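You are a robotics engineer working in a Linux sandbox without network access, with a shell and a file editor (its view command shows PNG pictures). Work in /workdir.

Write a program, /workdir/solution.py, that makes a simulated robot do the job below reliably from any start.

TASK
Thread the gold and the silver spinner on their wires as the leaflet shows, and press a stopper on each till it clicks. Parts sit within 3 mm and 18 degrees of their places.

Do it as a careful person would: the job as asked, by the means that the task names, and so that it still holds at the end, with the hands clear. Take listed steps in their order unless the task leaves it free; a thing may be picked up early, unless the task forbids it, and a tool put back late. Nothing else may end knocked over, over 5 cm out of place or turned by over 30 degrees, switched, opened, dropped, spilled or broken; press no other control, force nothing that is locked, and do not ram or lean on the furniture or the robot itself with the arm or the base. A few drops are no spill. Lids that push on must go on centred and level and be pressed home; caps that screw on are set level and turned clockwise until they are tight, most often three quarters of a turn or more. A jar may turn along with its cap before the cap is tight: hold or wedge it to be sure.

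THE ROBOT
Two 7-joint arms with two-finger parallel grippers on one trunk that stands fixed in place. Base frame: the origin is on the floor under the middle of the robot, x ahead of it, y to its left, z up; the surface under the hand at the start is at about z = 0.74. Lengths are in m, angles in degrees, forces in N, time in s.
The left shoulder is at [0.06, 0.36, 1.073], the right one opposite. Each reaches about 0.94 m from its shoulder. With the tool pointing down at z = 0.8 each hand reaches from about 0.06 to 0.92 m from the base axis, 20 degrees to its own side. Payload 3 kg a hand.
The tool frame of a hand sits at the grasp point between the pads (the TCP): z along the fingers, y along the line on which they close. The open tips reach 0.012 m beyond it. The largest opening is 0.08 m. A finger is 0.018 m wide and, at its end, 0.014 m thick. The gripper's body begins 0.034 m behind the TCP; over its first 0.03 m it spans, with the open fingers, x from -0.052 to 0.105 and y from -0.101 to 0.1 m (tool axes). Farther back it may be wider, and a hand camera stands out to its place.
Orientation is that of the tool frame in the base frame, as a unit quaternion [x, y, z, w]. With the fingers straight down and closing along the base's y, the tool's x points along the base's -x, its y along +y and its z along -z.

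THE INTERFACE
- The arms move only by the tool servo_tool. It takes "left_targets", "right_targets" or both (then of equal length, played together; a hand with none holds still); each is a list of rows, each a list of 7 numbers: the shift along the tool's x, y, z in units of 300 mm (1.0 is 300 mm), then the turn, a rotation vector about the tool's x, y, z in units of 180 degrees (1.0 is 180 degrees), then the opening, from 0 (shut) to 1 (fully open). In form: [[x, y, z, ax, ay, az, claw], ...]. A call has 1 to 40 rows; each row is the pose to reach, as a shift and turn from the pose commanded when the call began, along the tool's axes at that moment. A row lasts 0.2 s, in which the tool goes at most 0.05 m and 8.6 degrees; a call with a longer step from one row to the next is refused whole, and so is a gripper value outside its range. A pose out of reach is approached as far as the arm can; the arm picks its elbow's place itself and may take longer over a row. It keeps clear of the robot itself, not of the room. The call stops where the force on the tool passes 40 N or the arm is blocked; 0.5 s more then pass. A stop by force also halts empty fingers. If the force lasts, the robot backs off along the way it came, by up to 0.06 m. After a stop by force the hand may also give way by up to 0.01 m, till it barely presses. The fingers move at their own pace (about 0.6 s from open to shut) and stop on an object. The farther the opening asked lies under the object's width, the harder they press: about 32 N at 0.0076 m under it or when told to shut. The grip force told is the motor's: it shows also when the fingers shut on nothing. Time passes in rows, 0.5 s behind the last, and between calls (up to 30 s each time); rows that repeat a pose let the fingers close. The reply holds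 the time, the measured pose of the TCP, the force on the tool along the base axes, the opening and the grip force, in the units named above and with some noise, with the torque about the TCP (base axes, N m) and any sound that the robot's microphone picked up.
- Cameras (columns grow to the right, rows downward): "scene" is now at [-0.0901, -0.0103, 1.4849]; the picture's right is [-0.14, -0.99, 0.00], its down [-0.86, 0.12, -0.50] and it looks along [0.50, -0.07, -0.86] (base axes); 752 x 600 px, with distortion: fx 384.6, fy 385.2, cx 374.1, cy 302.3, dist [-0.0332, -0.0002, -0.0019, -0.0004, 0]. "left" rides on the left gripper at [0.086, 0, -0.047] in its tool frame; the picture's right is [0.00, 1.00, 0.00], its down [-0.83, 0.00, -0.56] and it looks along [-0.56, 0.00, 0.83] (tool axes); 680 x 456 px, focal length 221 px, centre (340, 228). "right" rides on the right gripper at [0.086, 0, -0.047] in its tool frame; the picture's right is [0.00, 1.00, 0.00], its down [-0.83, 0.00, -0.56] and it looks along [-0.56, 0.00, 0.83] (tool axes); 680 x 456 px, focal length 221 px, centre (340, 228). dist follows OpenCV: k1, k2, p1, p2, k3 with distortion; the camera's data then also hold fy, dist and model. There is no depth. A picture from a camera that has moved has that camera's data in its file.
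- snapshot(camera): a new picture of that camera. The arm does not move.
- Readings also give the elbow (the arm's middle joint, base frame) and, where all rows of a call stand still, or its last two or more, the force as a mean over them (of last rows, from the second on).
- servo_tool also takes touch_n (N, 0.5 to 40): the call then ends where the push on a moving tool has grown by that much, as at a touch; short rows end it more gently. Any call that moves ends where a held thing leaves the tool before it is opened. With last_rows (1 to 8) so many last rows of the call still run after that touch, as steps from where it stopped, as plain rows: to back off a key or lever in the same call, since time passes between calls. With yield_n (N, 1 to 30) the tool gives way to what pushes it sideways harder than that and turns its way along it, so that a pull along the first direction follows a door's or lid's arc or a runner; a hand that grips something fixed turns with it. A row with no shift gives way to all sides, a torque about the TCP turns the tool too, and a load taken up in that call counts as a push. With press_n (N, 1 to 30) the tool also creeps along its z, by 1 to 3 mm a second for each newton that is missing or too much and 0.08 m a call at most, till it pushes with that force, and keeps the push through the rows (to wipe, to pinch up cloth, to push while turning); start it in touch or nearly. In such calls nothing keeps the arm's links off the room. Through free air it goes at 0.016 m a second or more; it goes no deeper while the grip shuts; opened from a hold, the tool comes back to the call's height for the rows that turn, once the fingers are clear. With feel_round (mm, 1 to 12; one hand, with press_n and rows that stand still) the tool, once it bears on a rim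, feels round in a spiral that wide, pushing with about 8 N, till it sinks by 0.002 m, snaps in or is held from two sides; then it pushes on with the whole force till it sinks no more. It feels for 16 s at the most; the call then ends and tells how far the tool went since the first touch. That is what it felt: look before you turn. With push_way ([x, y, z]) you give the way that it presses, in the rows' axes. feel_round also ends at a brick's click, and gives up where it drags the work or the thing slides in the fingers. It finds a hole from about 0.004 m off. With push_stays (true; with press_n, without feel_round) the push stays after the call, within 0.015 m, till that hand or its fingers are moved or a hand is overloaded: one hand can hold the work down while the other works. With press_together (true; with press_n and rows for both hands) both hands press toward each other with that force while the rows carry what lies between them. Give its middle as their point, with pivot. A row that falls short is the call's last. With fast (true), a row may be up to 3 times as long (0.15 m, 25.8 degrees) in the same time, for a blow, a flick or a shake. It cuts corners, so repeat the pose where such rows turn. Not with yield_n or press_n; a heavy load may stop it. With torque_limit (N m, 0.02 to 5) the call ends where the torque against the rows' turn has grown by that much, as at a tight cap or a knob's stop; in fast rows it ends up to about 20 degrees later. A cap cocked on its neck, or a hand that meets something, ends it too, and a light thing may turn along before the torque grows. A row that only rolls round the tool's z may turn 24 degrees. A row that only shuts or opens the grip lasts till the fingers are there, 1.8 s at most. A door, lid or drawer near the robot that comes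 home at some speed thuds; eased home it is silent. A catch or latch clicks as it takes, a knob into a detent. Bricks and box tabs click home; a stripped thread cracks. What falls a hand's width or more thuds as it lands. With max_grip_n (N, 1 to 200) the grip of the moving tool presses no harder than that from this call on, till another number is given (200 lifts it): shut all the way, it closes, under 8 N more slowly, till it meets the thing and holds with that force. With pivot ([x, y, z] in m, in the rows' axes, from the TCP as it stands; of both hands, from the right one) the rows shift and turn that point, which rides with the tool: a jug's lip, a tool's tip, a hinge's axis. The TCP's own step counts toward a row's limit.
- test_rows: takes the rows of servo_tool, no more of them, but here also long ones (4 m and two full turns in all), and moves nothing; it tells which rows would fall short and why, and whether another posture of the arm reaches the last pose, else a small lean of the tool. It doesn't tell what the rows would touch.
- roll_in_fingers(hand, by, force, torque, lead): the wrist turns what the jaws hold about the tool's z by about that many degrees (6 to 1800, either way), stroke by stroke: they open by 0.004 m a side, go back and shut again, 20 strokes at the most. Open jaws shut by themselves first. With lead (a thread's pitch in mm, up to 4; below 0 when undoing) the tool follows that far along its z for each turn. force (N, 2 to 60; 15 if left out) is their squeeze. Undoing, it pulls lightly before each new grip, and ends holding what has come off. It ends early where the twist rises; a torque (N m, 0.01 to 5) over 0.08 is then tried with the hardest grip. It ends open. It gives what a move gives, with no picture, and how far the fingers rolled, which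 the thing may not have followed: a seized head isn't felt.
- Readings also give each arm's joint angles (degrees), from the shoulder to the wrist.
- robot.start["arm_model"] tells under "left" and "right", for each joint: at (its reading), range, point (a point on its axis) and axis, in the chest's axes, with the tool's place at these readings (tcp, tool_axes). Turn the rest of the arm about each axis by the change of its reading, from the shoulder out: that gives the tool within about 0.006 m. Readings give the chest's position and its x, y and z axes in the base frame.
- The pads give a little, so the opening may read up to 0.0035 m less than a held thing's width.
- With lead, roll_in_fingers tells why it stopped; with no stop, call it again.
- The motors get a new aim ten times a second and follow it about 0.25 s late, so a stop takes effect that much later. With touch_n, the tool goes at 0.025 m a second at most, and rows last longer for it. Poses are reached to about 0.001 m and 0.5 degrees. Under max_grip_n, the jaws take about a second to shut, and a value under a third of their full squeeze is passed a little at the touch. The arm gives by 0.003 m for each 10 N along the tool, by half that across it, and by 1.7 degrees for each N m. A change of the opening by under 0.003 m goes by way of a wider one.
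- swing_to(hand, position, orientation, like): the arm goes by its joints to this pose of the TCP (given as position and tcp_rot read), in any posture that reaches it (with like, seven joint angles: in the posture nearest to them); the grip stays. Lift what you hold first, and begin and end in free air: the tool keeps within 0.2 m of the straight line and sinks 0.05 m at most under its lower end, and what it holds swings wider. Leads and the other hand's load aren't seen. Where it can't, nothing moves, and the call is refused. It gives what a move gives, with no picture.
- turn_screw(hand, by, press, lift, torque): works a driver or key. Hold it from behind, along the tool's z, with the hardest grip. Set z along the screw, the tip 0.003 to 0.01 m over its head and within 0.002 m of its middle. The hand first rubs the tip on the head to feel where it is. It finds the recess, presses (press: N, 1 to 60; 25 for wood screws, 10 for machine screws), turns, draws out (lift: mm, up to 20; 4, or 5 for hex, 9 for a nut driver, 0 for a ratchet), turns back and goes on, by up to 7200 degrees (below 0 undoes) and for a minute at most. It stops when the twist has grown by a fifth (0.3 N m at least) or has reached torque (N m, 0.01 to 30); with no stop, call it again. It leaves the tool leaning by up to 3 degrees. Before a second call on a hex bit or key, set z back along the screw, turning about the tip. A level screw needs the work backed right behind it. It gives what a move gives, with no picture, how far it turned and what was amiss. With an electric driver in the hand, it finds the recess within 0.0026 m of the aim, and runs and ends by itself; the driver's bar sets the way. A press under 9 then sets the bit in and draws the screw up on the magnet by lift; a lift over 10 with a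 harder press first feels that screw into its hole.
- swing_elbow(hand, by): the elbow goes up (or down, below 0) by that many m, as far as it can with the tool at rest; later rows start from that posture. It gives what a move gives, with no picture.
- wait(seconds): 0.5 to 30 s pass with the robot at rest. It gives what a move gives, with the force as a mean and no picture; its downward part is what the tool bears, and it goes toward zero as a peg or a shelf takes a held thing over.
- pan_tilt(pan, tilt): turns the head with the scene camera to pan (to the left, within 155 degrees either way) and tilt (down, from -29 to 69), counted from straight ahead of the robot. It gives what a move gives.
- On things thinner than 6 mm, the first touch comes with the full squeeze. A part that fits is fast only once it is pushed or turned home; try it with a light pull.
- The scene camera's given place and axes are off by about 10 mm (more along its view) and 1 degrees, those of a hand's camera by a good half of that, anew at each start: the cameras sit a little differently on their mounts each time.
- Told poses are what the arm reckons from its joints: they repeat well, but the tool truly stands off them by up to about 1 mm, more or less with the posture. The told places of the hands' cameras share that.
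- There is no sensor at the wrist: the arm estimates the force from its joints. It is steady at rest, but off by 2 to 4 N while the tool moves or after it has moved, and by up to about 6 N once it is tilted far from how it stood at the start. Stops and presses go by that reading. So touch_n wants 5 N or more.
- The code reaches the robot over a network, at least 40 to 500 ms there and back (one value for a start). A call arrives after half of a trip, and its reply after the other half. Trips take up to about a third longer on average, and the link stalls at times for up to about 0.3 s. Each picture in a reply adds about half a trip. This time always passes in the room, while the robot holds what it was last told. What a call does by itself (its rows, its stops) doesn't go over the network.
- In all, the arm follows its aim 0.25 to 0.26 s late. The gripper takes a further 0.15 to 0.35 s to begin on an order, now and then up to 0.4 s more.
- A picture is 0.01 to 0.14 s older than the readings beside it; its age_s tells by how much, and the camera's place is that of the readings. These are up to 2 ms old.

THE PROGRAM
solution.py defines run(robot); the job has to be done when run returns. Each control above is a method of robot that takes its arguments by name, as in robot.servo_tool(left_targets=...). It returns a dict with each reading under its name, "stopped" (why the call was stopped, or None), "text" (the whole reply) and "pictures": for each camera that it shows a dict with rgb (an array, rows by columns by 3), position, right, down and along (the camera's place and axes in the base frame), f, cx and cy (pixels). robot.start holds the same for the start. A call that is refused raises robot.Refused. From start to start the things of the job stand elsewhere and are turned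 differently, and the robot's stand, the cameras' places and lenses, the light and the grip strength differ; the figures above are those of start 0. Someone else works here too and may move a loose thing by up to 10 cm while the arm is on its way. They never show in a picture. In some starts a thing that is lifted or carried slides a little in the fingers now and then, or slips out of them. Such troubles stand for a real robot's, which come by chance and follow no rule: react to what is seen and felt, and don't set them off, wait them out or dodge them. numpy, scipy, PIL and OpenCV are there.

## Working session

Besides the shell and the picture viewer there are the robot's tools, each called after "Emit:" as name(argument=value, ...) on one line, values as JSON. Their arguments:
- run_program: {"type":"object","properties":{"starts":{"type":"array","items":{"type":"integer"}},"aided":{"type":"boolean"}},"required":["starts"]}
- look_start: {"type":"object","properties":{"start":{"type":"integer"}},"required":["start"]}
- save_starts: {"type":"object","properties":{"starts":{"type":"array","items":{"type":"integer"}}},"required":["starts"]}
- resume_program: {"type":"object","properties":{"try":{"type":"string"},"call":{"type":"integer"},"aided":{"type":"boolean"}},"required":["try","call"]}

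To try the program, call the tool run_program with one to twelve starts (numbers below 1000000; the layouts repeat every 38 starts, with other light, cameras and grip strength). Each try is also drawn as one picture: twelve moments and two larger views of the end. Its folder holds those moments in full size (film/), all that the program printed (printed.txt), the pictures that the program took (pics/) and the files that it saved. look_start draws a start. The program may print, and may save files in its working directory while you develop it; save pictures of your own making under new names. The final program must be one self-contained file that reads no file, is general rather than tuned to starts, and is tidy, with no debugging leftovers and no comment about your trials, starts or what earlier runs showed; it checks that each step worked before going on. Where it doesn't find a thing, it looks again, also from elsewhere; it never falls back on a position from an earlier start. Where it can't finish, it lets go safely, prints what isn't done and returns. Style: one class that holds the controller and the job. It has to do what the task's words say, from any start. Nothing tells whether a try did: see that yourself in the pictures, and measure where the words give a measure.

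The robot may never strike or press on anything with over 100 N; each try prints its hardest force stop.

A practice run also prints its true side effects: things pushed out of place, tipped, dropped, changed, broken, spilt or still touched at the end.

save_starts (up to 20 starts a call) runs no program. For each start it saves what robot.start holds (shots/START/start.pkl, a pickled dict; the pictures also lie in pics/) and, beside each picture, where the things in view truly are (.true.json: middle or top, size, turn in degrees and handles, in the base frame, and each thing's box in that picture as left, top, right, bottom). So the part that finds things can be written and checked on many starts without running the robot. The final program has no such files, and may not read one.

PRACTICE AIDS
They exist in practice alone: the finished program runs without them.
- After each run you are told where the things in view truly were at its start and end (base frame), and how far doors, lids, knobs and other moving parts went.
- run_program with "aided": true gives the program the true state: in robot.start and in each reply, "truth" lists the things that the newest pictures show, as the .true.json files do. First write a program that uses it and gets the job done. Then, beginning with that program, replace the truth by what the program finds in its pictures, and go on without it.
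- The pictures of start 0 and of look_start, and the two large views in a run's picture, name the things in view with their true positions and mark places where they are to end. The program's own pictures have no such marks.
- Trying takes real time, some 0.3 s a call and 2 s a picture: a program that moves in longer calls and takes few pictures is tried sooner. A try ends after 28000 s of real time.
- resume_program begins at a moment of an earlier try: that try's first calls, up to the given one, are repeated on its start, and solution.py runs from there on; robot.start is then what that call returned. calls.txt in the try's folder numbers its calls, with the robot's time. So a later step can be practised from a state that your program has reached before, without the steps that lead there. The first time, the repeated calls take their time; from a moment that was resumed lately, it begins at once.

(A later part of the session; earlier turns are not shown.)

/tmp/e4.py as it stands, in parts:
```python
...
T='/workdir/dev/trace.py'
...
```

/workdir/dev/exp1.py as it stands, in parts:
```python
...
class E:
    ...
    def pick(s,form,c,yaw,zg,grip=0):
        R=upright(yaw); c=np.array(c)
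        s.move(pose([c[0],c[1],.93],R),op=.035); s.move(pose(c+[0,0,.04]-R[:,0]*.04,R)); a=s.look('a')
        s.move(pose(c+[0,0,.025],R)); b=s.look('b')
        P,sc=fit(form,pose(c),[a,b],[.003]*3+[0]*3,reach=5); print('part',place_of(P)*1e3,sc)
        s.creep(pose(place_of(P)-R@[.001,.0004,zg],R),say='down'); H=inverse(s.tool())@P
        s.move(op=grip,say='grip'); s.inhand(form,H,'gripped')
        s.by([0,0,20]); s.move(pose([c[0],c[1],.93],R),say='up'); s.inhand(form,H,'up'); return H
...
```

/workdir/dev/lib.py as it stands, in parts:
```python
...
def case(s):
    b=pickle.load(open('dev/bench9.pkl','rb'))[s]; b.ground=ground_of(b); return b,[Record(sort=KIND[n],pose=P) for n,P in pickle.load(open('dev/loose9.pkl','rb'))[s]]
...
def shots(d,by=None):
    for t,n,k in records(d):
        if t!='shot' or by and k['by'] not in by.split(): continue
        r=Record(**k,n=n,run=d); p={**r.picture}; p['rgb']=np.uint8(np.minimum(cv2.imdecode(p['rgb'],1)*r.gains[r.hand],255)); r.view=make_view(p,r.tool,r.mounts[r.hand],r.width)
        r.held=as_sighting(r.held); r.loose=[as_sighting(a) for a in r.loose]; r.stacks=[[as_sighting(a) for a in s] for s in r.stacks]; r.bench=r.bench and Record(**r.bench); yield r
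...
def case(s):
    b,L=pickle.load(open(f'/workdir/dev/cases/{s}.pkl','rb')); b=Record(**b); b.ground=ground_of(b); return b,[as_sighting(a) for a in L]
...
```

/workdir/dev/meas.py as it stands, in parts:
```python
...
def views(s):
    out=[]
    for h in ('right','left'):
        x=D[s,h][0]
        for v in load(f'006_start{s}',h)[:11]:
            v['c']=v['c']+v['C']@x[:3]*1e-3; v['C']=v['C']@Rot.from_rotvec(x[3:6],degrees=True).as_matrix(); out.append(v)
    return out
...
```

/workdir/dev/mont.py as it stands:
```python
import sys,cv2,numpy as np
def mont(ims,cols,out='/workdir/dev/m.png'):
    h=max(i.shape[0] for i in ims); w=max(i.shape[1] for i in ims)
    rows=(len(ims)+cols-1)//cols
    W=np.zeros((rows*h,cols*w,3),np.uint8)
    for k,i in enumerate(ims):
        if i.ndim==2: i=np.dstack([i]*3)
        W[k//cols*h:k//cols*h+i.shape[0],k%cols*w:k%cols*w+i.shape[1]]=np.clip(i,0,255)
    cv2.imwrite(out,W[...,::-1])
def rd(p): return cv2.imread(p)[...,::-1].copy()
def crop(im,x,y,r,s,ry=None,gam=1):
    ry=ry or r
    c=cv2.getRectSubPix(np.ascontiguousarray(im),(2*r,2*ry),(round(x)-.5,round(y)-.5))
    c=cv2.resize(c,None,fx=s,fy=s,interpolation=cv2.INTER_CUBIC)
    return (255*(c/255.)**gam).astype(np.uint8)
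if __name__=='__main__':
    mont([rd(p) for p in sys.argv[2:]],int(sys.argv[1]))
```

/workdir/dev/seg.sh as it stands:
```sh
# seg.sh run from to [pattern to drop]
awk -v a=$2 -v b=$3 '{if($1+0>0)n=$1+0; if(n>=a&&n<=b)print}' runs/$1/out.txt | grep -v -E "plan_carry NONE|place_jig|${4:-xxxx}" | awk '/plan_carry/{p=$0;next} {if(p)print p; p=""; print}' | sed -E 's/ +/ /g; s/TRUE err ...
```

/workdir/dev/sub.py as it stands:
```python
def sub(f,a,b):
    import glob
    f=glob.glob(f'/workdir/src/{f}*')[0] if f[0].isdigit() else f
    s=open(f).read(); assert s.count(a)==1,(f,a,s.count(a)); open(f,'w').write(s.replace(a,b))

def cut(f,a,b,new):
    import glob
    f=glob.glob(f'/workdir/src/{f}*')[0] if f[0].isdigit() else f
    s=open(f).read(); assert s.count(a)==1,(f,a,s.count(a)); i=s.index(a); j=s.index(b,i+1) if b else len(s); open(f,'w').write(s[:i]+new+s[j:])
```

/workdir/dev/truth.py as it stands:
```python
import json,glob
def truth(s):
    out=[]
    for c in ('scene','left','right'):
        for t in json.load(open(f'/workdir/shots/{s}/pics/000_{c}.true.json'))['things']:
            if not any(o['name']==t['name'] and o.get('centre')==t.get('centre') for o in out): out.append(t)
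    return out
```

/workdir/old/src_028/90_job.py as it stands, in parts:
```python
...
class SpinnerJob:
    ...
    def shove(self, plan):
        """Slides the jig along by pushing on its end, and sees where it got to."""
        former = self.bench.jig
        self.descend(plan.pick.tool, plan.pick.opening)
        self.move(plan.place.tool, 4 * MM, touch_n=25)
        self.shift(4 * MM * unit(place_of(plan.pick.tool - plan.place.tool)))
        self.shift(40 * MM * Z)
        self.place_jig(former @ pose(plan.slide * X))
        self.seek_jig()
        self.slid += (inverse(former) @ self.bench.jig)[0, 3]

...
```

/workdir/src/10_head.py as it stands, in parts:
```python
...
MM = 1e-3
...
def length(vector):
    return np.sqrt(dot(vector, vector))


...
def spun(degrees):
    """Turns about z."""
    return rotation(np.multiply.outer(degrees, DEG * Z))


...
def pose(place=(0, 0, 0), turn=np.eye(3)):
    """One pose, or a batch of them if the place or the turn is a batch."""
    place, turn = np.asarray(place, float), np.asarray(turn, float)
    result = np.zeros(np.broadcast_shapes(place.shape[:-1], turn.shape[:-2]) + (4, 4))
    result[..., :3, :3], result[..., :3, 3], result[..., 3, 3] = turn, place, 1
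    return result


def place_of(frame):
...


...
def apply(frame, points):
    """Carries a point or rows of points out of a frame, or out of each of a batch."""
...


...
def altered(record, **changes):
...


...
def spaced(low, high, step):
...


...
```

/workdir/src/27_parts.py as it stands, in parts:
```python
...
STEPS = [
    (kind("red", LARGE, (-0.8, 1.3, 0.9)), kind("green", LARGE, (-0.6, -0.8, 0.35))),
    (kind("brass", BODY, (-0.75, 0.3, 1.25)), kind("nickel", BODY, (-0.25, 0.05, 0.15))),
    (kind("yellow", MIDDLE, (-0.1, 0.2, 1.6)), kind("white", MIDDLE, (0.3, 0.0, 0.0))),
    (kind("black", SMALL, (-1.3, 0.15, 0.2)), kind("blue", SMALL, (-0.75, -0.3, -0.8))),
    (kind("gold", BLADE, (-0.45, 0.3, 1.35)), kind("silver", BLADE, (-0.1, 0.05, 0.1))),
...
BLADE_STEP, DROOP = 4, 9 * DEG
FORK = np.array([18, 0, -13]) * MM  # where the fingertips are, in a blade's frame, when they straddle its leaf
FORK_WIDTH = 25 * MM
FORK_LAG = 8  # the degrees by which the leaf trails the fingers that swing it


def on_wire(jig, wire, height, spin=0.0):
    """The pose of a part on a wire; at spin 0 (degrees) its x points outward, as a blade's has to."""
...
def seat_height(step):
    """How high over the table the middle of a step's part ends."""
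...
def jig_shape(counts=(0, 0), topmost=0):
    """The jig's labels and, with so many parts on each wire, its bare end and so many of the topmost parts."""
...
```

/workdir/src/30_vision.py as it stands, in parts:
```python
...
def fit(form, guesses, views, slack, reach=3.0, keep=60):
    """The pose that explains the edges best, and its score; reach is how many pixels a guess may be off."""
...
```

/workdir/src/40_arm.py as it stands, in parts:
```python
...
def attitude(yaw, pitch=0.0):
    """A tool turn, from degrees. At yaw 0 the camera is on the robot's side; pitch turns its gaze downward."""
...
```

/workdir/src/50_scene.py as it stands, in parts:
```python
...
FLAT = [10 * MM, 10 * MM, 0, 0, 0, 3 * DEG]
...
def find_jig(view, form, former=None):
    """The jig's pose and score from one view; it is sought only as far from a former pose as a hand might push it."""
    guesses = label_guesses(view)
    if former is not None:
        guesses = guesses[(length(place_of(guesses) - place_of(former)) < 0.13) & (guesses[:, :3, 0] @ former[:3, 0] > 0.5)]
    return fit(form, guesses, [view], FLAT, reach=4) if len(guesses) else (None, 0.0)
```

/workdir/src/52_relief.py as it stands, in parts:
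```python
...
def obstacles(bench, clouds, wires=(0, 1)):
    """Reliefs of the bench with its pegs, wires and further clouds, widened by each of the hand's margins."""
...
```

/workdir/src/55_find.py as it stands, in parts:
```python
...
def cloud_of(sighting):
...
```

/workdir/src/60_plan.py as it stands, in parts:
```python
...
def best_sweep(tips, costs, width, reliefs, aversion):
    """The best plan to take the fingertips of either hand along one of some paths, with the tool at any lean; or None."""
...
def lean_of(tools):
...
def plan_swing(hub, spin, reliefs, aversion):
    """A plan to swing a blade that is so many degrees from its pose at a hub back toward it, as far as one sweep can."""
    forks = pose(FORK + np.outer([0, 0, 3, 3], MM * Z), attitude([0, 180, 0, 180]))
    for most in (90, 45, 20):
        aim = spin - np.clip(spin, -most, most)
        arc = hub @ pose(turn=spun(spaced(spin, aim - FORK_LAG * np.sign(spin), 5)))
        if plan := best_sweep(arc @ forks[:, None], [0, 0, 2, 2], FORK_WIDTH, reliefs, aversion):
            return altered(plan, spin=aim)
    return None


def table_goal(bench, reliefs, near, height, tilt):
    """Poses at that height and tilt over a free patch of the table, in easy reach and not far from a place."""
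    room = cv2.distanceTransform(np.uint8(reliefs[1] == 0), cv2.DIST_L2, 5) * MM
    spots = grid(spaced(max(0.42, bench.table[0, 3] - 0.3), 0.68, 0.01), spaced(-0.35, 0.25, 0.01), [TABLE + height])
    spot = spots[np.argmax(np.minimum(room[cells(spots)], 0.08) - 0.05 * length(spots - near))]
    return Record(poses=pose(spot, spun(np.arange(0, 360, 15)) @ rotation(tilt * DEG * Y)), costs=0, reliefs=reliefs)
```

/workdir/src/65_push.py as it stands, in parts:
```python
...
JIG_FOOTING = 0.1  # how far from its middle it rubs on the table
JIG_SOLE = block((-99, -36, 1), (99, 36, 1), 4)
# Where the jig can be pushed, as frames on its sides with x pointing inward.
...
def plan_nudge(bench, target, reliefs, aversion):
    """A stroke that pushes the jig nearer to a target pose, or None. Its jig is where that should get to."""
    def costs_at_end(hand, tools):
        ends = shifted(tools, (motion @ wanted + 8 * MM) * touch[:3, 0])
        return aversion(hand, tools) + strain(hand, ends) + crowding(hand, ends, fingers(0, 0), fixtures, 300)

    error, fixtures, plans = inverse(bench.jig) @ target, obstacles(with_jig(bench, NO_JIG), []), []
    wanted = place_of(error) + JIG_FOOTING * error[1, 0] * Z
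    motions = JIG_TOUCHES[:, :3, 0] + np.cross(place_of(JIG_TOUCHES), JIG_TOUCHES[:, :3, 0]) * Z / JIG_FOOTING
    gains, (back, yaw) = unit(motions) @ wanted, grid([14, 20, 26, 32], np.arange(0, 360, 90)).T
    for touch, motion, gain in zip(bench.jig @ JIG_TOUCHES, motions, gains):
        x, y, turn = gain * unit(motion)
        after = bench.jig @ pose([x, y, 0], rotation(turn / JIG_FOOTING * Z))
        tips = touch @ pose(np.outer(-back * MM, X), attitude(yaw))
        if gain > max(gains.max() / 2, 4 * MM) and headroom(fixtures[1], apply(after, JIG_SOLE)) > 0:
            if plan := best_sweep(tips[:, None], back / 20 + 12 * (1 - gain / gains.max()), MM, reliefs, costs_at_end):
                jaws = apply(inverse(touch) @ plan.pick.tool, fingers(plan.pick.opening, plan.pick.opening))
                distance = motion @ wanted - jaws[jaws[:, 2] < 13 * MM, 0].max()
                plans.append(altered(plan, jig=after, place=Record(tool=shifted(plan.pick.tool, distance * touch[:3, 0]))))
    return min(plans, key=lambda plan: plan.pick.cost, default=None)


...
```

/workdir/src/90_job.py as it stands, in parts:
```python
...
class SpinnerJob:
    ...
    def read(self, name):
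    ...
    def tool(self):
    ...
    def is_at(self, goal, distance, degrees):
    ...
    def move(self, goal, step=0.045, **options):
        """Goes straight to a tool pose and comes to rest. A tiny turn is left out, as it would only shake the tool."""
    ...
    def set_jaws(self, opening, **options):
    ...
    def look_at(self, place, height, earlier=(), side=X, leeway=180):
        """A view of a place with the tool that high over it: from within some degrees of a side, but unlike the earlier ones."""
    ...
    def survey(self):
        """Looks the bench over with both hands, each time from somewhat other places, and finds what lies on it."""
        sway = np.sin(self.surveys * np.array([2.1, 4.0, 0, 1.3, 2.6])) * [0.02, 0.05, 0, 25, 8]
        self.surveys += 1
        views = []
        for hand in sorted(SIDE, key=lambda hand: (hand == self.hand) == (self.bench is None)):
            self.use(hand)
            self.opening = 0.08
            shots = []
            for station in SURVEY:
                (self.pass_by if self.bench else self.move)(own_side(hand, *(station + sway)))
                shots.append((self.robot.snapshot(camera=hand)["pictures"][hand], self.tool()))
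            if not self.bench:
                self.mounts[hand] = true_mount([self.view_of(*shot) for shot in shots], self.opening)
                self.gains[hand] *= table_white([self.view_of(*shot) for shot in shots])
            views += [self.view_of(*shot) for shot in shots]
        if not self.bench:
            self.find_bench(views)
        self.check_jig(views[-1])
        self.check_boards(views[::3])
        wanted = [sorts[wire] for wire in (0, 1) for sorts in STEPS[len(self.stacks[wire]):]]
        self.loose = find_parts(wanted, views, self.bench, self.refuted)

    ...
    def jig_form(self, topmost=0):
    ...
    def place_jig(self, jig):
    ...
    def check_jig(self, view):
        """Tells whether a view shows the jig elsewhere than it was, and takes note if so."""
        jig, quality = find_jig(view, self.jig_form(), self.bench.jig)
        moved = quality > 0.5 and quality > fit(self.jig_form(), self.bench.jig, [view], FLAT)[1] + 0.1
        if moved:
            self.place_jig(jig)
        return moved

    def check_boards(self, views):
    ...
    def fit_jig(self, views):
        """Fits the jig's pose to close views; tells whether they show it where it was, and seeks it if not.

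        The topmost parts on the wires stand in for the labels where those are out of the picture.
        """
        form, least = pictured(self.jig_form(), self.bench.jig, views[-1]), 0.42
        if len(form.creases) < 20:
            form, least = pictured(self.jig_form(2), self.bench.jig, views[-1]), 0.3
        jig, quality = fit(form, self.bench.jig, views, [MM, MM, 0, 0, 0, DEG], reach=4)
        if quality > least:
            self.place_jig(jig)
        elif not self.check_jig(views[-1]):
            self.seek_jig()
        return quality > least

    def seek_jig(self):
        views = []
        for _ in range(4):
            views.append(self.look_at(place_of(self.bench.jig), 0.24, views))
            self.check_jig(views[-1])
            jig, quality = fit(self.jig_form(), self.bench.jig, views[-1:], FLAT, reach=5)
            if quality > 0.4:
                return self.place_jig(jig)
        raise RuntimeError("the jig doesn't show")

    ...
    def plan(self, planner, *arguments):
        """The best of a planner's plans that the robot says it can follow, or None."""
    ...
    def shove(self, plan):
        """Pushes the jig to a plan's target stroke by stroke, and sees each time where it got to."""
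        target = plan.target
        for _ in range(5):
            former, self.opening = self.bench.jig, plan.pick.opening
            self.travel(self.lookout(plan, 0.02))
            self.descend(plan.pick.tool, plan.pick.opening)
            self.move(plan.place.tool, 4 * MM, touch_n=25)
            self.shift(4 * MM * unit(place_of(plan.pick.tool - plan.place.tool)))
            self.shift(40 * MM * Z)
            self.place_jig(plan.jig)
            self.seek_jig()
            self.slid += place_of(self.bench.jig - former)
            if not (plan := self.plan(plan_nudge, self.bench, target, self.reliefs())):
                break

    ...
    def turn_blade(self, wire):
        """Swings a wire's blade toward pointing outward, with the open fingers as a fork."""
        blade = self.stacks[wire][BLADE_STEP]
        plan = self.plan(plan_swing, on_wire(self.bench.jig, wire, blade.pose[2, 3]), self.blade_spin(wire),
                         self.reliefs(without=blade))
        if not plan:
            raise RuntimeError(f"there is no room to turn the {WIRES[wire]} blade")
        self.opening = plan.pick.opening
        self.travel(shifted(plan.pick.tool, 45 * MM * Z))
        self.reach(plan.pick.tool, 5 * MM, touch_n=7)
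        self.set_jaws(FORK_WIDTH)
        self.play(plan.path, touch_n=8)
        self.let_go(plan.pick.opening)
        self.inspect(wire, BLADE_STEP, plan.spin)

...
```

```bash
cd /workdir && cat dev/sub.py && cp -r src old/src_030 && cat > dev/e.py <<'E'
exec(open('/workdir/dev/sub.py').read())
sub('27','''FORK = np.array([18, 0, -13]) * MM  # where the fingertips are, in a blade's frame, when they straddle its leaf
FORK_WIDTH = 25 * MM
FORK_LAG = 8  # the degrees by which the leaf trails the fingers that swing it
''','''# Where, from a blade's hub, the fingertips can straddle its leaf, and how far apart they are then.
FORKS = [(np.array([22, 0, -25]) * MM, 26 * MM), (np.array([18, 0, -13]) * MM, 22.5 * MM)]
FORK_LAG = 5  # the degrees by which the leaf trails the fingers that swing it
''')
cut('60','    forks = pose(FORK +','def table_goal','''    for most in (90, 45, 20):
        aim, plans = spin - np.clip(spin, -most, most), []
        arc = hub @ pose(turn=spun(spaced(spin, aim - FORK_LAG * np.sign(spin), 5)))
        for fork, width in FORKS:
            if plan := best_sweep(arc @ pose(fork, attitude([0, 180]))[:, None], [0, 0], width, reliefs, aversion):
                plans.append(altered(plan, spin=aim, width=width))
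        if plans:
            return min(plans, key=lambda plan: plan.pick.cost)
    return None


''')
sub('90','self.set_jaws(FORK_WIDTH)','self.set_jaws(plan.width)')
sub('90','touch_n=25','touch_n=36')
sub('65','distance = motion @ wanted - jaws','distance = motion @ wanted + ARM_GIVE - jaws')
sub('65','JIG_SOLE = ','ARM_GIVE = 5 * MM  # how far the arm gives before the jig slides\nJIG_SOLE = ')
sub('50','''        guesses = guesses[(length(place_of(guesses) - place_of(former)) < 0.13) & (guesses[:, :3, 0] @ former[:3, 0] > 0.5)]
''','''        near = (length(place_of(guesses - former)) < 0.13) & (guesses[:, :3, 0] @ former[:3, 0] > 0.5)
        guesses = np.vstack([guesses[near], former @ pose(np.outer(spaced(-48, 48, 3), MM * X))])
''')
sub('90','''            self.check_jig(views[-1])
            jig, quality = fit(self.jig_form(), self.bench.jig, views[-1:], FLAT, reach=5)
''','''            jig, quality = find_jig(views[-1], self.jig_form(), self.bench.jig)
''')
E
python dev/e.py; sed -n 232,252p src/60_plan.py
cat > dev/jig8.py <<'E'
exec(open('/workdir/dev/lib.py').read())
for d in sys.argv[1:]:
  for d in sorted(glob.glob('/workdir/runs/'+d)):
    d=os.path.basename(d); T=None; N=0
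    for r in shots(d):
        t=[x for x in r.truth if 'jig' in x['name']]; T=t[0] if t else T
        if r.by not in ('aim','look_at') or not r.bench or length(place_of(r.tool-r.bench.jig)[:2])>.15: continue
        N+=1
        for top in (0,2):
            form=jig_shape([len(s) for s in r.stacks],top); j,q=find_jig(r.view,form,r.bench.jig); j0,q0=fit(form,r.bench.jig,[r.view],FLAT)
            e=lambda J:length(place_of(J)[:2]-T['centre'][:2])*1e3
            if e(r.bench.jig)>4 or length(place_of(j-r.bench.jig))>3*MM and q>q0+.04 and q>.35: print(d,r.n,r.by,top,'q %.2f q0 %.2f  err was %.1f now %.1f'%(q,q0,e(r.bench.jig),e(j)))
    print(d,N)
E
time OMP_NUM_THREADS=1 python dev/jig8.py '030_*'
```

```text
def sub(f,a,b):
    import glob
    f=glob.glob(f'/workdir/src/{f}*')[0] if f[0].isdigit() else f
    s=open(f).read(); assert s.count(a)==1,(f,a,s.count(a)); open(f,'w').write(s.replace(a,b))

def cut(f,a,b,new):
    import glob
    f=glob.glob(f'/workdir/src/{f}*')[0] if f[0].isdigit() else f
    s=open(f).read(); assert s.count(a)==1,(f,a,s.count(a)); i=s.index(a); j=s.index(b,i+1) if b else len(s); open(f,'w').write(s[:i]+new+s[j:])
    return Record(poses=on_wire(jig, wire, height, spin), costs=costs, reliefs=reliefs, heights=height, spins=spin)


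def plan_swing(hub, spin, reliefs, aversion):
    """A plan to swing a blade that is so many degrees from its pose at a hub back toward it, as far as one sweep can."""
    for most in (90, 45, 20):
        aim, plans = spin - np.clip(spin, -most, most), []
        arc = hub @ pose(turn=spun(spaced(spin, aim - FORK_LAG * np.sign(spin), 5)))
        for fork, width in FORKS:
            if plan := best_sweep(arc @ pose(fork, attitude([0, 180]))[:, None], [0, 0], width, reliefs, aversion):
                plans.append(altered(plan, spin=aim, width=width))
        if plans:
            return min(plans, key=lambda plan: plan.pick.cost)
    return None


def table_goal(bench, reliefs, near, height, tilt):
    """Poses at that height and tilt over a free patch of the table, in easy reach and not far from a place."""
    room = cv2.distanceTransform(np.uint8(reliefs[1] == 0), cv2.DIST_L2, 5) * MM
    spots = grid(spaced(max(0.42, bench.table[0, 3] - 0.3), 0.68, 0.01), spaced(-0.35, 0.25, 0.01), [TABLE + height])
    spot = spots[np.argmax(np.minimum(room[cells(spots)], 0.08) - 0.05 * length(spots - near))]
030_start41 774 look_at 0 q 0.68 q0 0.05  err was 35.0 now 0.5
030_start41 774 look_at 2 q 0.65 q0 0.05  err was 35.0 now 0.3
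030_start41 788 look_at 0 q 0.69 q0 0.05  err was 28.0 now 1.1
030_start41 788 look_at 2 q 0.66 q0 0.04  err was 28.0 now 1.1
030_start41 802 look_at 0 q 0.72 q0 0.22  err was 24.0 now 0.7
030_start41 802 look_at 2 q 0.67 q0 0.18  err was 24.0 now 0.7
030_start41 816 look_at 0 q 0.74 q0 0.23  err was 17.0 now 0.1
030_start41 816 look_at 2 q 0.70 q0 0.17  err was 17.0 now 0.2
030_start41 830 look_at 0 q 0.77 q0 0.15  err was 15.0 now 0.8
030_start41 830 look_at 2 q 0.72 q0 0.12  err was 15.0 now 0.8
030_start41 52
030_start43 691 look_at 0 q 0.44 q0 0.31  err was 12.5 now 8.0
030_start43 691 look_at 2 q 0.35 q0 0.25  err was 12.5 now 12.6
030_start43 705 look_at 0 q 0.76 q0 0.32  err was 7.1 now 0.5
030_start43 705 look_at 2 q 0.67 q0 0.35  err was 7.1 now 0.5
030_start43 719 look_at 0 q 0.75 q0 0.46  err was 8.8 now 0.9
030_start43 719 look_at 2 q 0.64 q0 0.30  err was 8.8 now 0.9
030_start43 733 look_at 0 q 0.77 q0 0.55  err was 11.3 now 0.6
030_start43 733 look_at 2 q 0.66 q0 0.42  err was 11.3 now 0.5
030_start43 747 look_at 0 q 0.74 q0 0.45  err was 8.6 now 1.3
030_start43 747 look_at 2 q 0.64 q0 0.28  err was 8.6 now 1.3
030_start43 774 aim 0 q 0.63 q0 0.43  err was 9.9 now 0.3
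030_start43 774 aim 2 q 0.53 q0 0.35  err was 9.9 now 0.1
030_start43 777 aim 0 q 0.58 q0 0.36  err was 10.4 now 0.2
030_start43 777 aim 2 q 0.51 q0 0.26  err was 10.4 now 0.1
030_start43 61
030_start46 304 look_at 0 q 0.66 q0 0.34  err was 15.6 now 0.7
030_start46 304 look_at 2 q 0.69 q0 0.31  err was 15.6 now 0.7
030_start46 318 look_at 0 q 0.67 q0 0.49  err was 12.5 now 0.5
030_start46 318 look_at 2 q 0.67 q0 0.52  err was 12.5 now 0.4
030_start46 332 look_at 0 q 0.71 q0 0.71  err was 7.5 now 0.6
030_start46 332 look_at 2 q 0.69 q0 0.69  err was 7.5 now 0.6
030_start46 365 look_at 0 q 0.62 q0 0.45  err was 7.8 now 0.1
030_start46 365 look_at 2 q 0.63 q0 0.60  err was 7.8 now 0.0
030_start46 1156 look_at 0 q 0.84 q0 0.13  err was 14.8 now 1.0
030_start46 1156 look_at 2 q 0.74 q0 0.11  err was 14.8 now 1.0
030_start46 1170 look_at 0 q 0.84 q0 0.14  err was 13.8 now 0.6
030_start46 1170 look_at 2 q 0.72 q0 0.11  err was 13.8 now 0.6
030_start46 1184 look_at 0 q 0.85 q0 0.13  err was 11.7 now 1.7
030_start46 1184 look_at 2 q 0.76 q0 0.10  err was 11.7 now 1.6
030_start46 1198 look_at 0 q 0.85 q0 0.24  err was 9.6 now 0.7
030_start46 1198 look_at 2 q 0.73 q0 0.18  err was 9.6 now 0.7
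030_start46 1214 look_at 0 q 0.75 q0 0.49  err was 7.8 now 0.4
030_start46 1214 look_at 2 q 0.70 q0 0.38  err was 7.8 now 0.5
030_start46 77
030_start8 297 look_at 0 q 0.67 q0 0.36  err was 17.8 now 0.2
030_start8 297 look_at 2 q 0.69 q0 0.33  err was 17.8 now 0.3
030_start8 311 look_at 0 q 0.68 q0 0.65  err was 7.8 now 0.4
030_start8 311 look_at 2 q 0.69 q0 0.69  err was 7.8 now 0.4
030_start8 345 look_at 2 q 0.72 q0 0.47  err was 4.0 now 0.2
030_start8 476 look_at 0 q 0.64 q0 0.60  err was 0.3 now 9.4
030_start8 580 look_at 0 q 0.62 q0 0.58  err was 0.3 now 10.3
030_start8 68
real	2m1.056s
user	1m58.631s
sys	0m4.069s
```

```bash
cd /workdir && cat > dev/e.py <<'E'
exec(open('/workdir/dev/sub.py').read())
sub('90','''        jig, quality = find_jig(view, self.jig_form(), self.bench.jig)
        moved = quality > 0.5 and quality > fit(self.jig_form(), self.bench.jig, [view], FLAT)[1] + 0.1
        if moved:
            self.place_jig(jig)
        return moved
''','''        former = self.bench.jig
        jig, quality = find_jig(view, self.jig_form(), former)
        if quality > 0.5 and quality > fit(self.jig_form(), former, [view], FLAT)[1] + 0.1:
            self.place_jig(jig)
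        return length(apply(self.bench.jig - former, JIG_SOLE)).max() > 3 * MM
''')
sub('90','''        if quality > least:
            self.place_jig(jig)
        elif not self.check_jig(views[-1]):
            self.seek_jig()
''','''        if quality < 0.6 and self.check_jig(views[-1]):
            return False
        if quality > least:
            self.place_jig(jig)
        else:
            self.seek_jig()
''')
sub('90','''        for _ in range(4):
            views.append(self.look_at(place_of(self.bench.jig), 0.24, views))''','''        for least in (0.55, 0.5, 0.45, 0.4):
            views.append(self.look_at(place_of(self.bench.jig), 0.24, views))''')
sub('90','''            if quality > 0.4:
                return self.place_jig(jig)''','''            if quality > least:
                return self.place_jig(jig)''')
E
python dev/e.py; grep -n -A4 "^def apply" src/10_head.py;  W=170 sh dev/seg.sh 030_start41 560 960 "fit_jig|sight|creep|NONE" | head -130
```

```text
85:def apply(frame, points):
86-    """Carries a point or rows of points out of a frame, or out of each of a batch."""
87-    points = np.asarray(points, float)
88-    if points.ndim == 1:
89-        return turn_of(frame) @ points + place_of(frame)
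 570 902 plan_push l c41.1 o6 lean31 by [30.7 47.1] -> [876.2 14.5 750.2] t120 y83 (21s)
 572 902 choose_plan push 22.2 (22s)
 580 938 plan_push l c9.1 o78 lean41 by [-79.7 -16.6] -> [804.5 -8.4 750.6] t120 y24 (19s)
 582 938 choose_plan push 11.5 (20s)
 590 972 plan_push l c8.9 o78 lean41 by [-79.7 -16.6] -> [804.4 -8.5 750.7] t119 y24 (14s)
 592 972 choose_plan push 11.5 (15s)
 604 1009 ===== gold blade
 614 1022 find_parts 6 of 1 grey:0.37 
 614 1022 plan_carry l c16.3(10.8,1.3) p42>50 w9 o[-4.5 6. ] 
 616 1022 plan_push l c8.3 o78 lean42 by [-81.1 -17.4] -> [800.7 -8.8 752.1] t116 y51 (20s)
 618 1022 plan_carry l c17.7(14.7,0.9) p40>40 w9 o[-3. 4.] 
 618 1022 choose_plan push 13.3 (21s)
 631 1070 plan_push l c37.1 o6 lean31 by [17.2 49.9] -> [871.1 26.2 750.4] t121 y85 (13s)
 633 1070 choose_plan push 22.9 (14s)
 643 1100 plan_carry l c22.1(15.7,1.3) p42>50 w9 o[-6. 6.] 
 645 1100 plan_push l c8.5 o78 lean43 by [-79.2 -12.9] -> [803.7 -10.4 750.7] t120 y53 (23s)
 647 1100 choose_plan push 13.3 (24s)
 655 1139 plan_carry l c21.8(15.6,1.2) p42>50 w9 o[-6. 6.] 
 657 1139 plan_push l c8.1 o78 lean43 by [-79.2 -12.9] -> [803.6 -10.5 750.8] t120 y53 (21s)
 659 1139 choose_plan push 13.2 (22s)
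 671 1184 ===== gold blade
 681 1196 find_parts 6 of 1 grey:0.37 
 681 1196 plan_push l c37.9 o6 lean31 by [21.9 38. ] -> [871.2 3.4 750.1] t122 y89 (15s)
 683 1196 choose_plan push 25.1 (16s)
 698 1241 plan_carry l c24.3(18.5,0.7) p38>30 w9 o[-4.5 8. ] 
 700 1241 plan_push l c8.5 o78 lean44 by [-80.5 -11.8] -> [802.4 -11. 750.8] t121 y38 (20s)
 702 1241 choose_plan push 15.3 (21s)
 710 1277 plan_push l c36.9 o6 lean31 by [15.5 34.3] -> [867.4 7.2 749.4] t124 y85 (18s)
 712 1277 choose_plan push 24.8 (19s)
 720 1310 plan_push l c31.8 o78 lean35 by [-30.8 -70.4] -> [848. -36.5 749.4] t122 y73 (19s)
 722 1310 choose_plan push 23.1 (20s)
 737 1356 ===== gold blade
 747 1369 find_parts 6 of 1 grey:0.37 
 751 1377 plan_carry l c16.5(12.1,1.4) p40>40 w9 o[-3. 4.] 
 751 1377 plan_shove r c9.6 to [701.7 -96.9 740. ] t0 y4 (21s)
 753 1377 choose_plan shove 11.2 (22s)
 759 1404 plan_carry l c20.0(15.5,1.4) p40>40 w9 o[-3. 5.] 
 759 1404 plan_shove r c9.9 to [701. -86.2 740. ] t0 y4 (23s)
 761 1404 choose_plan shove 11.3 (24s)
 768 1442 ! row 7 (right hand): F changed by as much as was asked None [ 707.3 -170.9 764.7] [-0.7, -1.0, -0.4]
 774 1451 plan_nudge [ 704.5 -120.8 740. ] t0 y4 r c1.0 lean0 to [702.1 -86.1 740. ] t0 y4 
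 782 1463 ! row 7 (right hand): F changed by as much as was asked None [ 706.9 -161.4 763.5] [0.4, 2.1, -0.1]
 788 1472 plan_nudge [ 704.2 -112.9 740. ] t0 y3 r c1.0 lean0 to [702.7 -86.1 740. ] t0 y3 
 796 1483 ! row 6 (right hand): F changed by as much as was asked None [ 706.4 -158.1 764.1] [-0.2, 0.1, -1.3]
 802 1492 plan_nudge [ 704.7 -109.9 740. ] t0 y3 r c1.0 lean0 to [703.5 -86. 740. ] t0 y3 
 810 1503 ! row 8 (right hand): F passed its limit at 40 N (the readings are None [ 708.4 -149.1 763.5] [-0.3, 1.4, -1.1]
 816 1512 plan_nudge [ 704.1 -103.1 740. ] t0 y3 r c1.0 lean0 to [703.2 -86.1 740. ] t0 y3 
 824 1523 ! row 6 (right hand): F changed by as much as was asked None [ 707.4 -148.2 763.6] [-0.7, 1.5, -0.1]
 830 1532 plan_nudge [ 704.4 -100.3 740. ] t0 y3 r c1.0 lean0 to [703.6 -86. 740. ] t0 y3 
 832 1532 ===== gold blade
 834 1538 plan_carry r c10.7(6.2,0.5) p-15>-10 w9 o[4.5 9. ] 
 836 1538 choose_plan lay 10.2 
 862 1577 plan_carry r c21.1(6.4,11.4) p-20>100 w7 o[3. 9.] 
 868 1586 set_jaws width 6.5 F[1.5 0.3 0.8] 
 895 1629 plan_swing r c1.1 lean0 92>2 
 910 1652 ===== silver blade
 938 1689 plan_carry r c11.3(1.5,7.8) p0>30 w7 o[-3. 8.] 
 944 1699 set_jaws width 6.8 F[-2.1 0.1 -0.2] 
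```

```bash
cd /workdir && W=170 sh dev/seg.sh 030_start46 1120 1260 "fit_jig|sight|creep|NONE" | head -50; grep -h "passed\|blocked" runs/030_*/out.txt | cut -c1-160
```

```text
1123 2039 ! snap [778.4 66.8 887. ] [-1.4, 1.2, 0.9]
1130 2048 ===== grey stopper
1130 2048 plan_push l c44.7 o78 lean19 by [ 12.1 -53. ] -> [699.4 -65.4 746.8] t0 y0 (24s)
1132 2048 plan_carry l c3.4(1.3,0.2) p0>0 w12 o[4.5 7. ] 
1132 2048 plan_shove l c3.9 to [789.5 8.9 740. ] t0 y-107 (25s)
1134 2048 choose_plan shove 9.3 (49s)
1139 2105 plan_push l c44.4 o78 lean15 by [ 19.8 -41.7] -> [699.4 -65.4 746.8] t0 y0 (25s)
1141 2105 plan_carry l c3.4(1.3,0.2) p0>0 w12 o[4.5 7. ] 
1141 2105 plan_shove l c6.7 to [782.3 22.3 740. ] t0 y-107 (24s)
1143 2105 choose_plan shove 10.2 (50s)
1150 2168 ! row 5 (left hand): F passed its limit at 40 N (the readings are None [719.9 27.5 763.2] [-3.3, 1.9, 0.1]
1156 2177 plan_nudge [764.2 14. 740. ] t0 y-107 l c1.6 lean0 to [778.4 9.6 740. ] t0 y-107 
1164 2188 ! row 5 (left hand): F passed its limit at 40 N (the readings are None [720.6 27. 763.9] [-3.6, 2.5, -0.5]
1170 2197 plan_nudge [765.5 13.5 740. ] t0 y-107 l c1.6 lean0 to [778.4 9.5 740. ] t0 y-107 
1178 2208 ! row 4 (left hand): F changed by as much as was asked None [721. 26.4 764.1] [-2.7, 1.5, -0.9]
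1184 2216 plan_nudge [767.6 13.6 740. ] t0 y-107 l c2.7 lean0 to [778.6 10.2 740. ] t0 y-107 
1192 2227 ! row 5 (left hand): F passed its limit at 40 N (the readings are None [724.8 26.7 763.2] [-3.5, 2.0, 0.3]
1198 2236 plan_nudge [769.2 11.7 740. ] t0 y-107 r c4.8 lean16 to [773.3 25.1 740. ] t0 y-107 
1214 2263 plan_nudge [770.4 18.1 740. ] t0 y-107 l c2.1 lean0 to [780.1 15.1 740. ] t0 y-107 
1218 2270 ===== grey stopper
1220 2270 plan_carry l c16.9(13.6,0.6) p-20>-20 w12 o[-3. 9.] 
1222 2270 plan_push l c5.2 o78 lean22 by [-19.6 -67.6] -> [699.8 -89.5 746.8] t0 y66 (24s)
1224 2270 choose_plan push 8.2 (24s)
 810  1503   ! row 8 (right hand): F passed its limit at 40 N (the readings are None [ 708.4 -149.1  763.5] [-0.3, 1.4, -1.1]
1150  2168   ! row 5 (left hand): F passed its limit at 40 N (the readings are  None [719.9  27.5 763.2] [-3.3, 1.9, 0.1]
1164  2188   ! row 5 (left hand): F passed its limit at 40 N (the readings are  None [720.6  27.  763.9] [-3.6, 2.5, -0.5]
1192  2227   ! row 5 (left hand): F passed its limit at 40 N (the readings are  None [724.8  26.7 763.2] [-3.5, 2.0, 0.3]
```

```bash
cd /workdir && cat > dev/e.py <<'E'
exec(open('/workdir/dev/sub.py').read())
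sub('90','''            self.move(plan.place.tool, 4 * MM, touch_n=36)
''','''            for _ in range(6):  # the jig is so heavy that it may stop the hand on the way
                start = self.tool()
                if self.move(plan.place.tool, 4 * MM) or self.is_at(start, 1.5 * MM, np.inf):
                    break
''')
E
python dev/e.py; cat > dev/sw1.py <<'E'
exec(open('/workdir/dev/lib.py').read())
for s in (0,5,8,11,16,22,25,29):
    b,L=case(s)
    for w in (0,1):
      for n in (5,7):
        out=[]
        for spin in (15,-60,110):
            C=[cloud_of(Record(sort=STEPS[k][v],pose=on_wire(b.jig,v,seat_height(k)))) for v in (0,1) for k in range(n) if (v,k)!=(w,4)]
            p=plan_swing(on_wire(b.jig,w,seat_height(4)),spin,obstacles(b,C),lambda h,t:0)
            out.append('NONE' if not p else '%s c%.1f w%.0f l%.0f >%.0f'%(p.hand[0],p.pick.cost,p.width*1e3,lean_of(p.pick.tool),p.spin))
        print(s,w,n,out)
E
time OMP_NUM_THREADS=1 python dev/sw1.py
```

```text
0 0 5 ['r c0.8 w22 l0 >0', 'r c0.8 w22 l0 >0', 'r c0.8 w22 l0 >20']
0 0 7 ['r c3.2 w22 l8 >0', 'r c4.0 w22 l11 >0', 'r c4.9 w22 l0 >20']
0 1 5 ['r c0.5 w22 l0 >0', 'l c0.5 w22 l0 >0', 'r c0.5 w22 l0 >20']
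0 1 7 ['r c2.7 w22 l8 >0', 'l c3.5 w22 l11 >0', 'r c4.0 w22 l11 >20']
5 0 5 ['l c0.7 w22 l0 >0', 'l c0.7 w22 l0 >0', 'l c0.8 w22 l0 >20']
5 0 7 ['l c3.3 w22 l8 >0', 'l c3.8 w22 l24 >0', 'l c4.3 w22 l16 >20']
5 1 5 ['r c0.8 w22 l0 >0', 'r c0.8 w22 l0 >0', 'r c1.2 w22 l0 >20']
5 1 7 ['r c3.4 w22 l8 >0', 'r c3.7 w22 l25 >0', 'r c5.3 w22 l0 >20']
8 0 5 ['l c0.9 w22 l0 >0', 'l c2.1 w22 l8 >0', 'l c0.9 w22 l0 >20']
8 0 7 ['l c2.9 w22 l8 >0', 'l c4.6 w22 l16 >0', 'l c4.3 w22 l11 >20']
8 1 5 ['r c0.8 w22 l0 >0', 'r c0.8 w22 l0 >0', 'r c1.7 w22 l0 >20']
8 1 7 ['r c3.0 w22 l8 >0', 'r c3.7 w22 l18 >0', 'r c5.8 w22 l0 >20']
11 0 5 ['r c0.7 w22 l0 >0', 'r c0.8 w22 l0 >0', 'r c0.7 w22 l0 >20']
11 0 7 ['r c3.5 w22 l11 >0', 'r c3.7 w22 l16 >0', 'r c4.1 w22 l16 >20']
11 1 5 ['r c0.5 w22 l0 >0', 'r c0.6 w22 l0 >0', 'r c0.5 w22 l0 >20']
11 1 7 ['r c3.4 w22 l11 >0', 'r c3.6 w22 l8 >0', 'r c4.0 w22 l16 >20']
16 0 5 ['r c0.6 w22 l0 >0', 'r c0.5 w22 l0 >0', 'r c0.5 w22 l0 >20']
16 0 7 ['r c3.3 w22 l18 >0', 'r c3.4 w22 l11 >0', 'l c4.2 w22 l11 >20']
16 1 5 ['r c0.6 w22 l0 >0', 'r c0.6 w22 l0 >0', 'r c0.5 w22 l0 >20']
16 1 7 ['r c3.1 w22 l18 >0', 'r c3.5 w22 l11 >0', 'r c4.0 w22 l11 >20']
22 0 5 ['r c0.5 w22 l0 >0', 'l c0.6 w22 l0 >0', 'r c0.5 w22 l0 >20']
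22 0 7 ['l c3.1 w22 l18 >0', 'l c3.5 w22 l16 >0', 'r c4.0 w22 l16 >20']
22 1 5 ['r c0.8 w22 l0 >0', 'l c0.8 w22 l0 >0', 'r c0.8 w22 l0 >20']
22 1 7 ['l c3.6 w22 l11 >0', 'r c4.0 w22 l8 >0', 'l c4.3 w22 l16 >20']
25 0 5 ['l c8.9 w22 l33 >0', 'r c12.1 w22 l33 >-15', 'l c7.0 w22 l36 >20']
25 0 7 ['NONE', 'r c7.5 w22 l33 >-40', 'l c8.3 w22 l33 >20']
25 1 5 ['r c0.7 w22 l0 >0', 'l c0.8 w22 l0 >0', 'r c0.7 w22 l0 >20']
25 1 7 ['r c2.9 w22 l8 >0', 'r c3.7 w22 l25 >0', 'r c4.0 w22 l25 >20']
29 0 5 ['l c0.5 w22 l0 >0', 'l c0.7 w22 l0 >0', 'l c0.5 w22 l0 >20']
29 0 7 ['l c3.1 w22 l11 >0', 'l c3.6 w22 l18 >0', 'l c4.0 w22 l18 >20']
29 1 5 ['l c0.5 w22 l0 >0', 'r c0.5 w22 l0 >0', 'l c0.5 w22 l0 >20']
29 1 7 ['l c3.0 w22 l11 >0', 'l c3.5 w22 l18 >0', 'l c3.9 w22 l18 >20']
real	0m47.324s
user	0m46.858s
sys	0m0.438s
```

```bash
cd /workdir && cat > dev/e.py <<'E'
exec(open('/workdir/dev/sub.py').read())
sub('27','''[(np.array([22, 0, -25]) * MM, 26 * MM), (np.array([18, 0, -13]) * MM, 22.5 * MM)]''','''[(np.array([18, 0, -13]) * MM, 22.5 * MM), (np.array([18, 0, -10]) * MM, 20 * MM)]''')
sub('60','''        for fork, width in FORKS:
            if plan := best_sweep(arc @ pose(fork, attitude([0, 180]))[:, None], [0, 0], width, reliefs, aversion):''','''        for cost, (fork, width) in enumerate(FORKS):
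            if plan := best_sweep(arc @ pose(fork, attitude([0, 180]))[:, None], [cost] * 2, width, reliefs, aversion):''')
E
python dev/e.py; sed -i 's/(0,5,8,11,16,22,25,29)/(5,25)/' dev/sw1.py; OMP_NUM_THREADS=1 python dev/sw1.py; cat src/*.py dev/trace.py > solution.py
```

```text
5 0 5 ['l c0.7 w22 l0 >0', 'l c0.7 w22 l0 >0', 'l c0.8 w22 l0 >20']
5 0 7 ['l c2.0 w20 l0 >0', 'l c2.0 w20 l0 >0', 'l c2.1 w20 l0 >20']
5 1 5 ['r c0.8 w22 l0 >0', 'r c0.8 w22 l0 >0', 'r c1.2 w22 l0 >20']
5 1 7 ['r c2.1 w20 l0 >0', 'r c2.1 w20 l0 >0', 'r c2.5 w20 l0 >20']
25 0 5 ['l c7.9 w20 l33 >0', 'r c12.1 w22 l33 >-15', 'l c7.0 w22 l36 >20']
25 0 7 ['NONE', 'r c7.4 w20 l33 >-40', 'l c8.3 w20 l33 >20']
25 1 5 ['r c0.7 w22 l0 >0', 'l c0.8 w22 l0 >0', 'r c0.7 w22 l0 >20']
25 1 7 ['r c2.0 w20 l0 >0', 'l c2.1 w20 l0 >0', 'r c2.0 w20 l0 >20']
```

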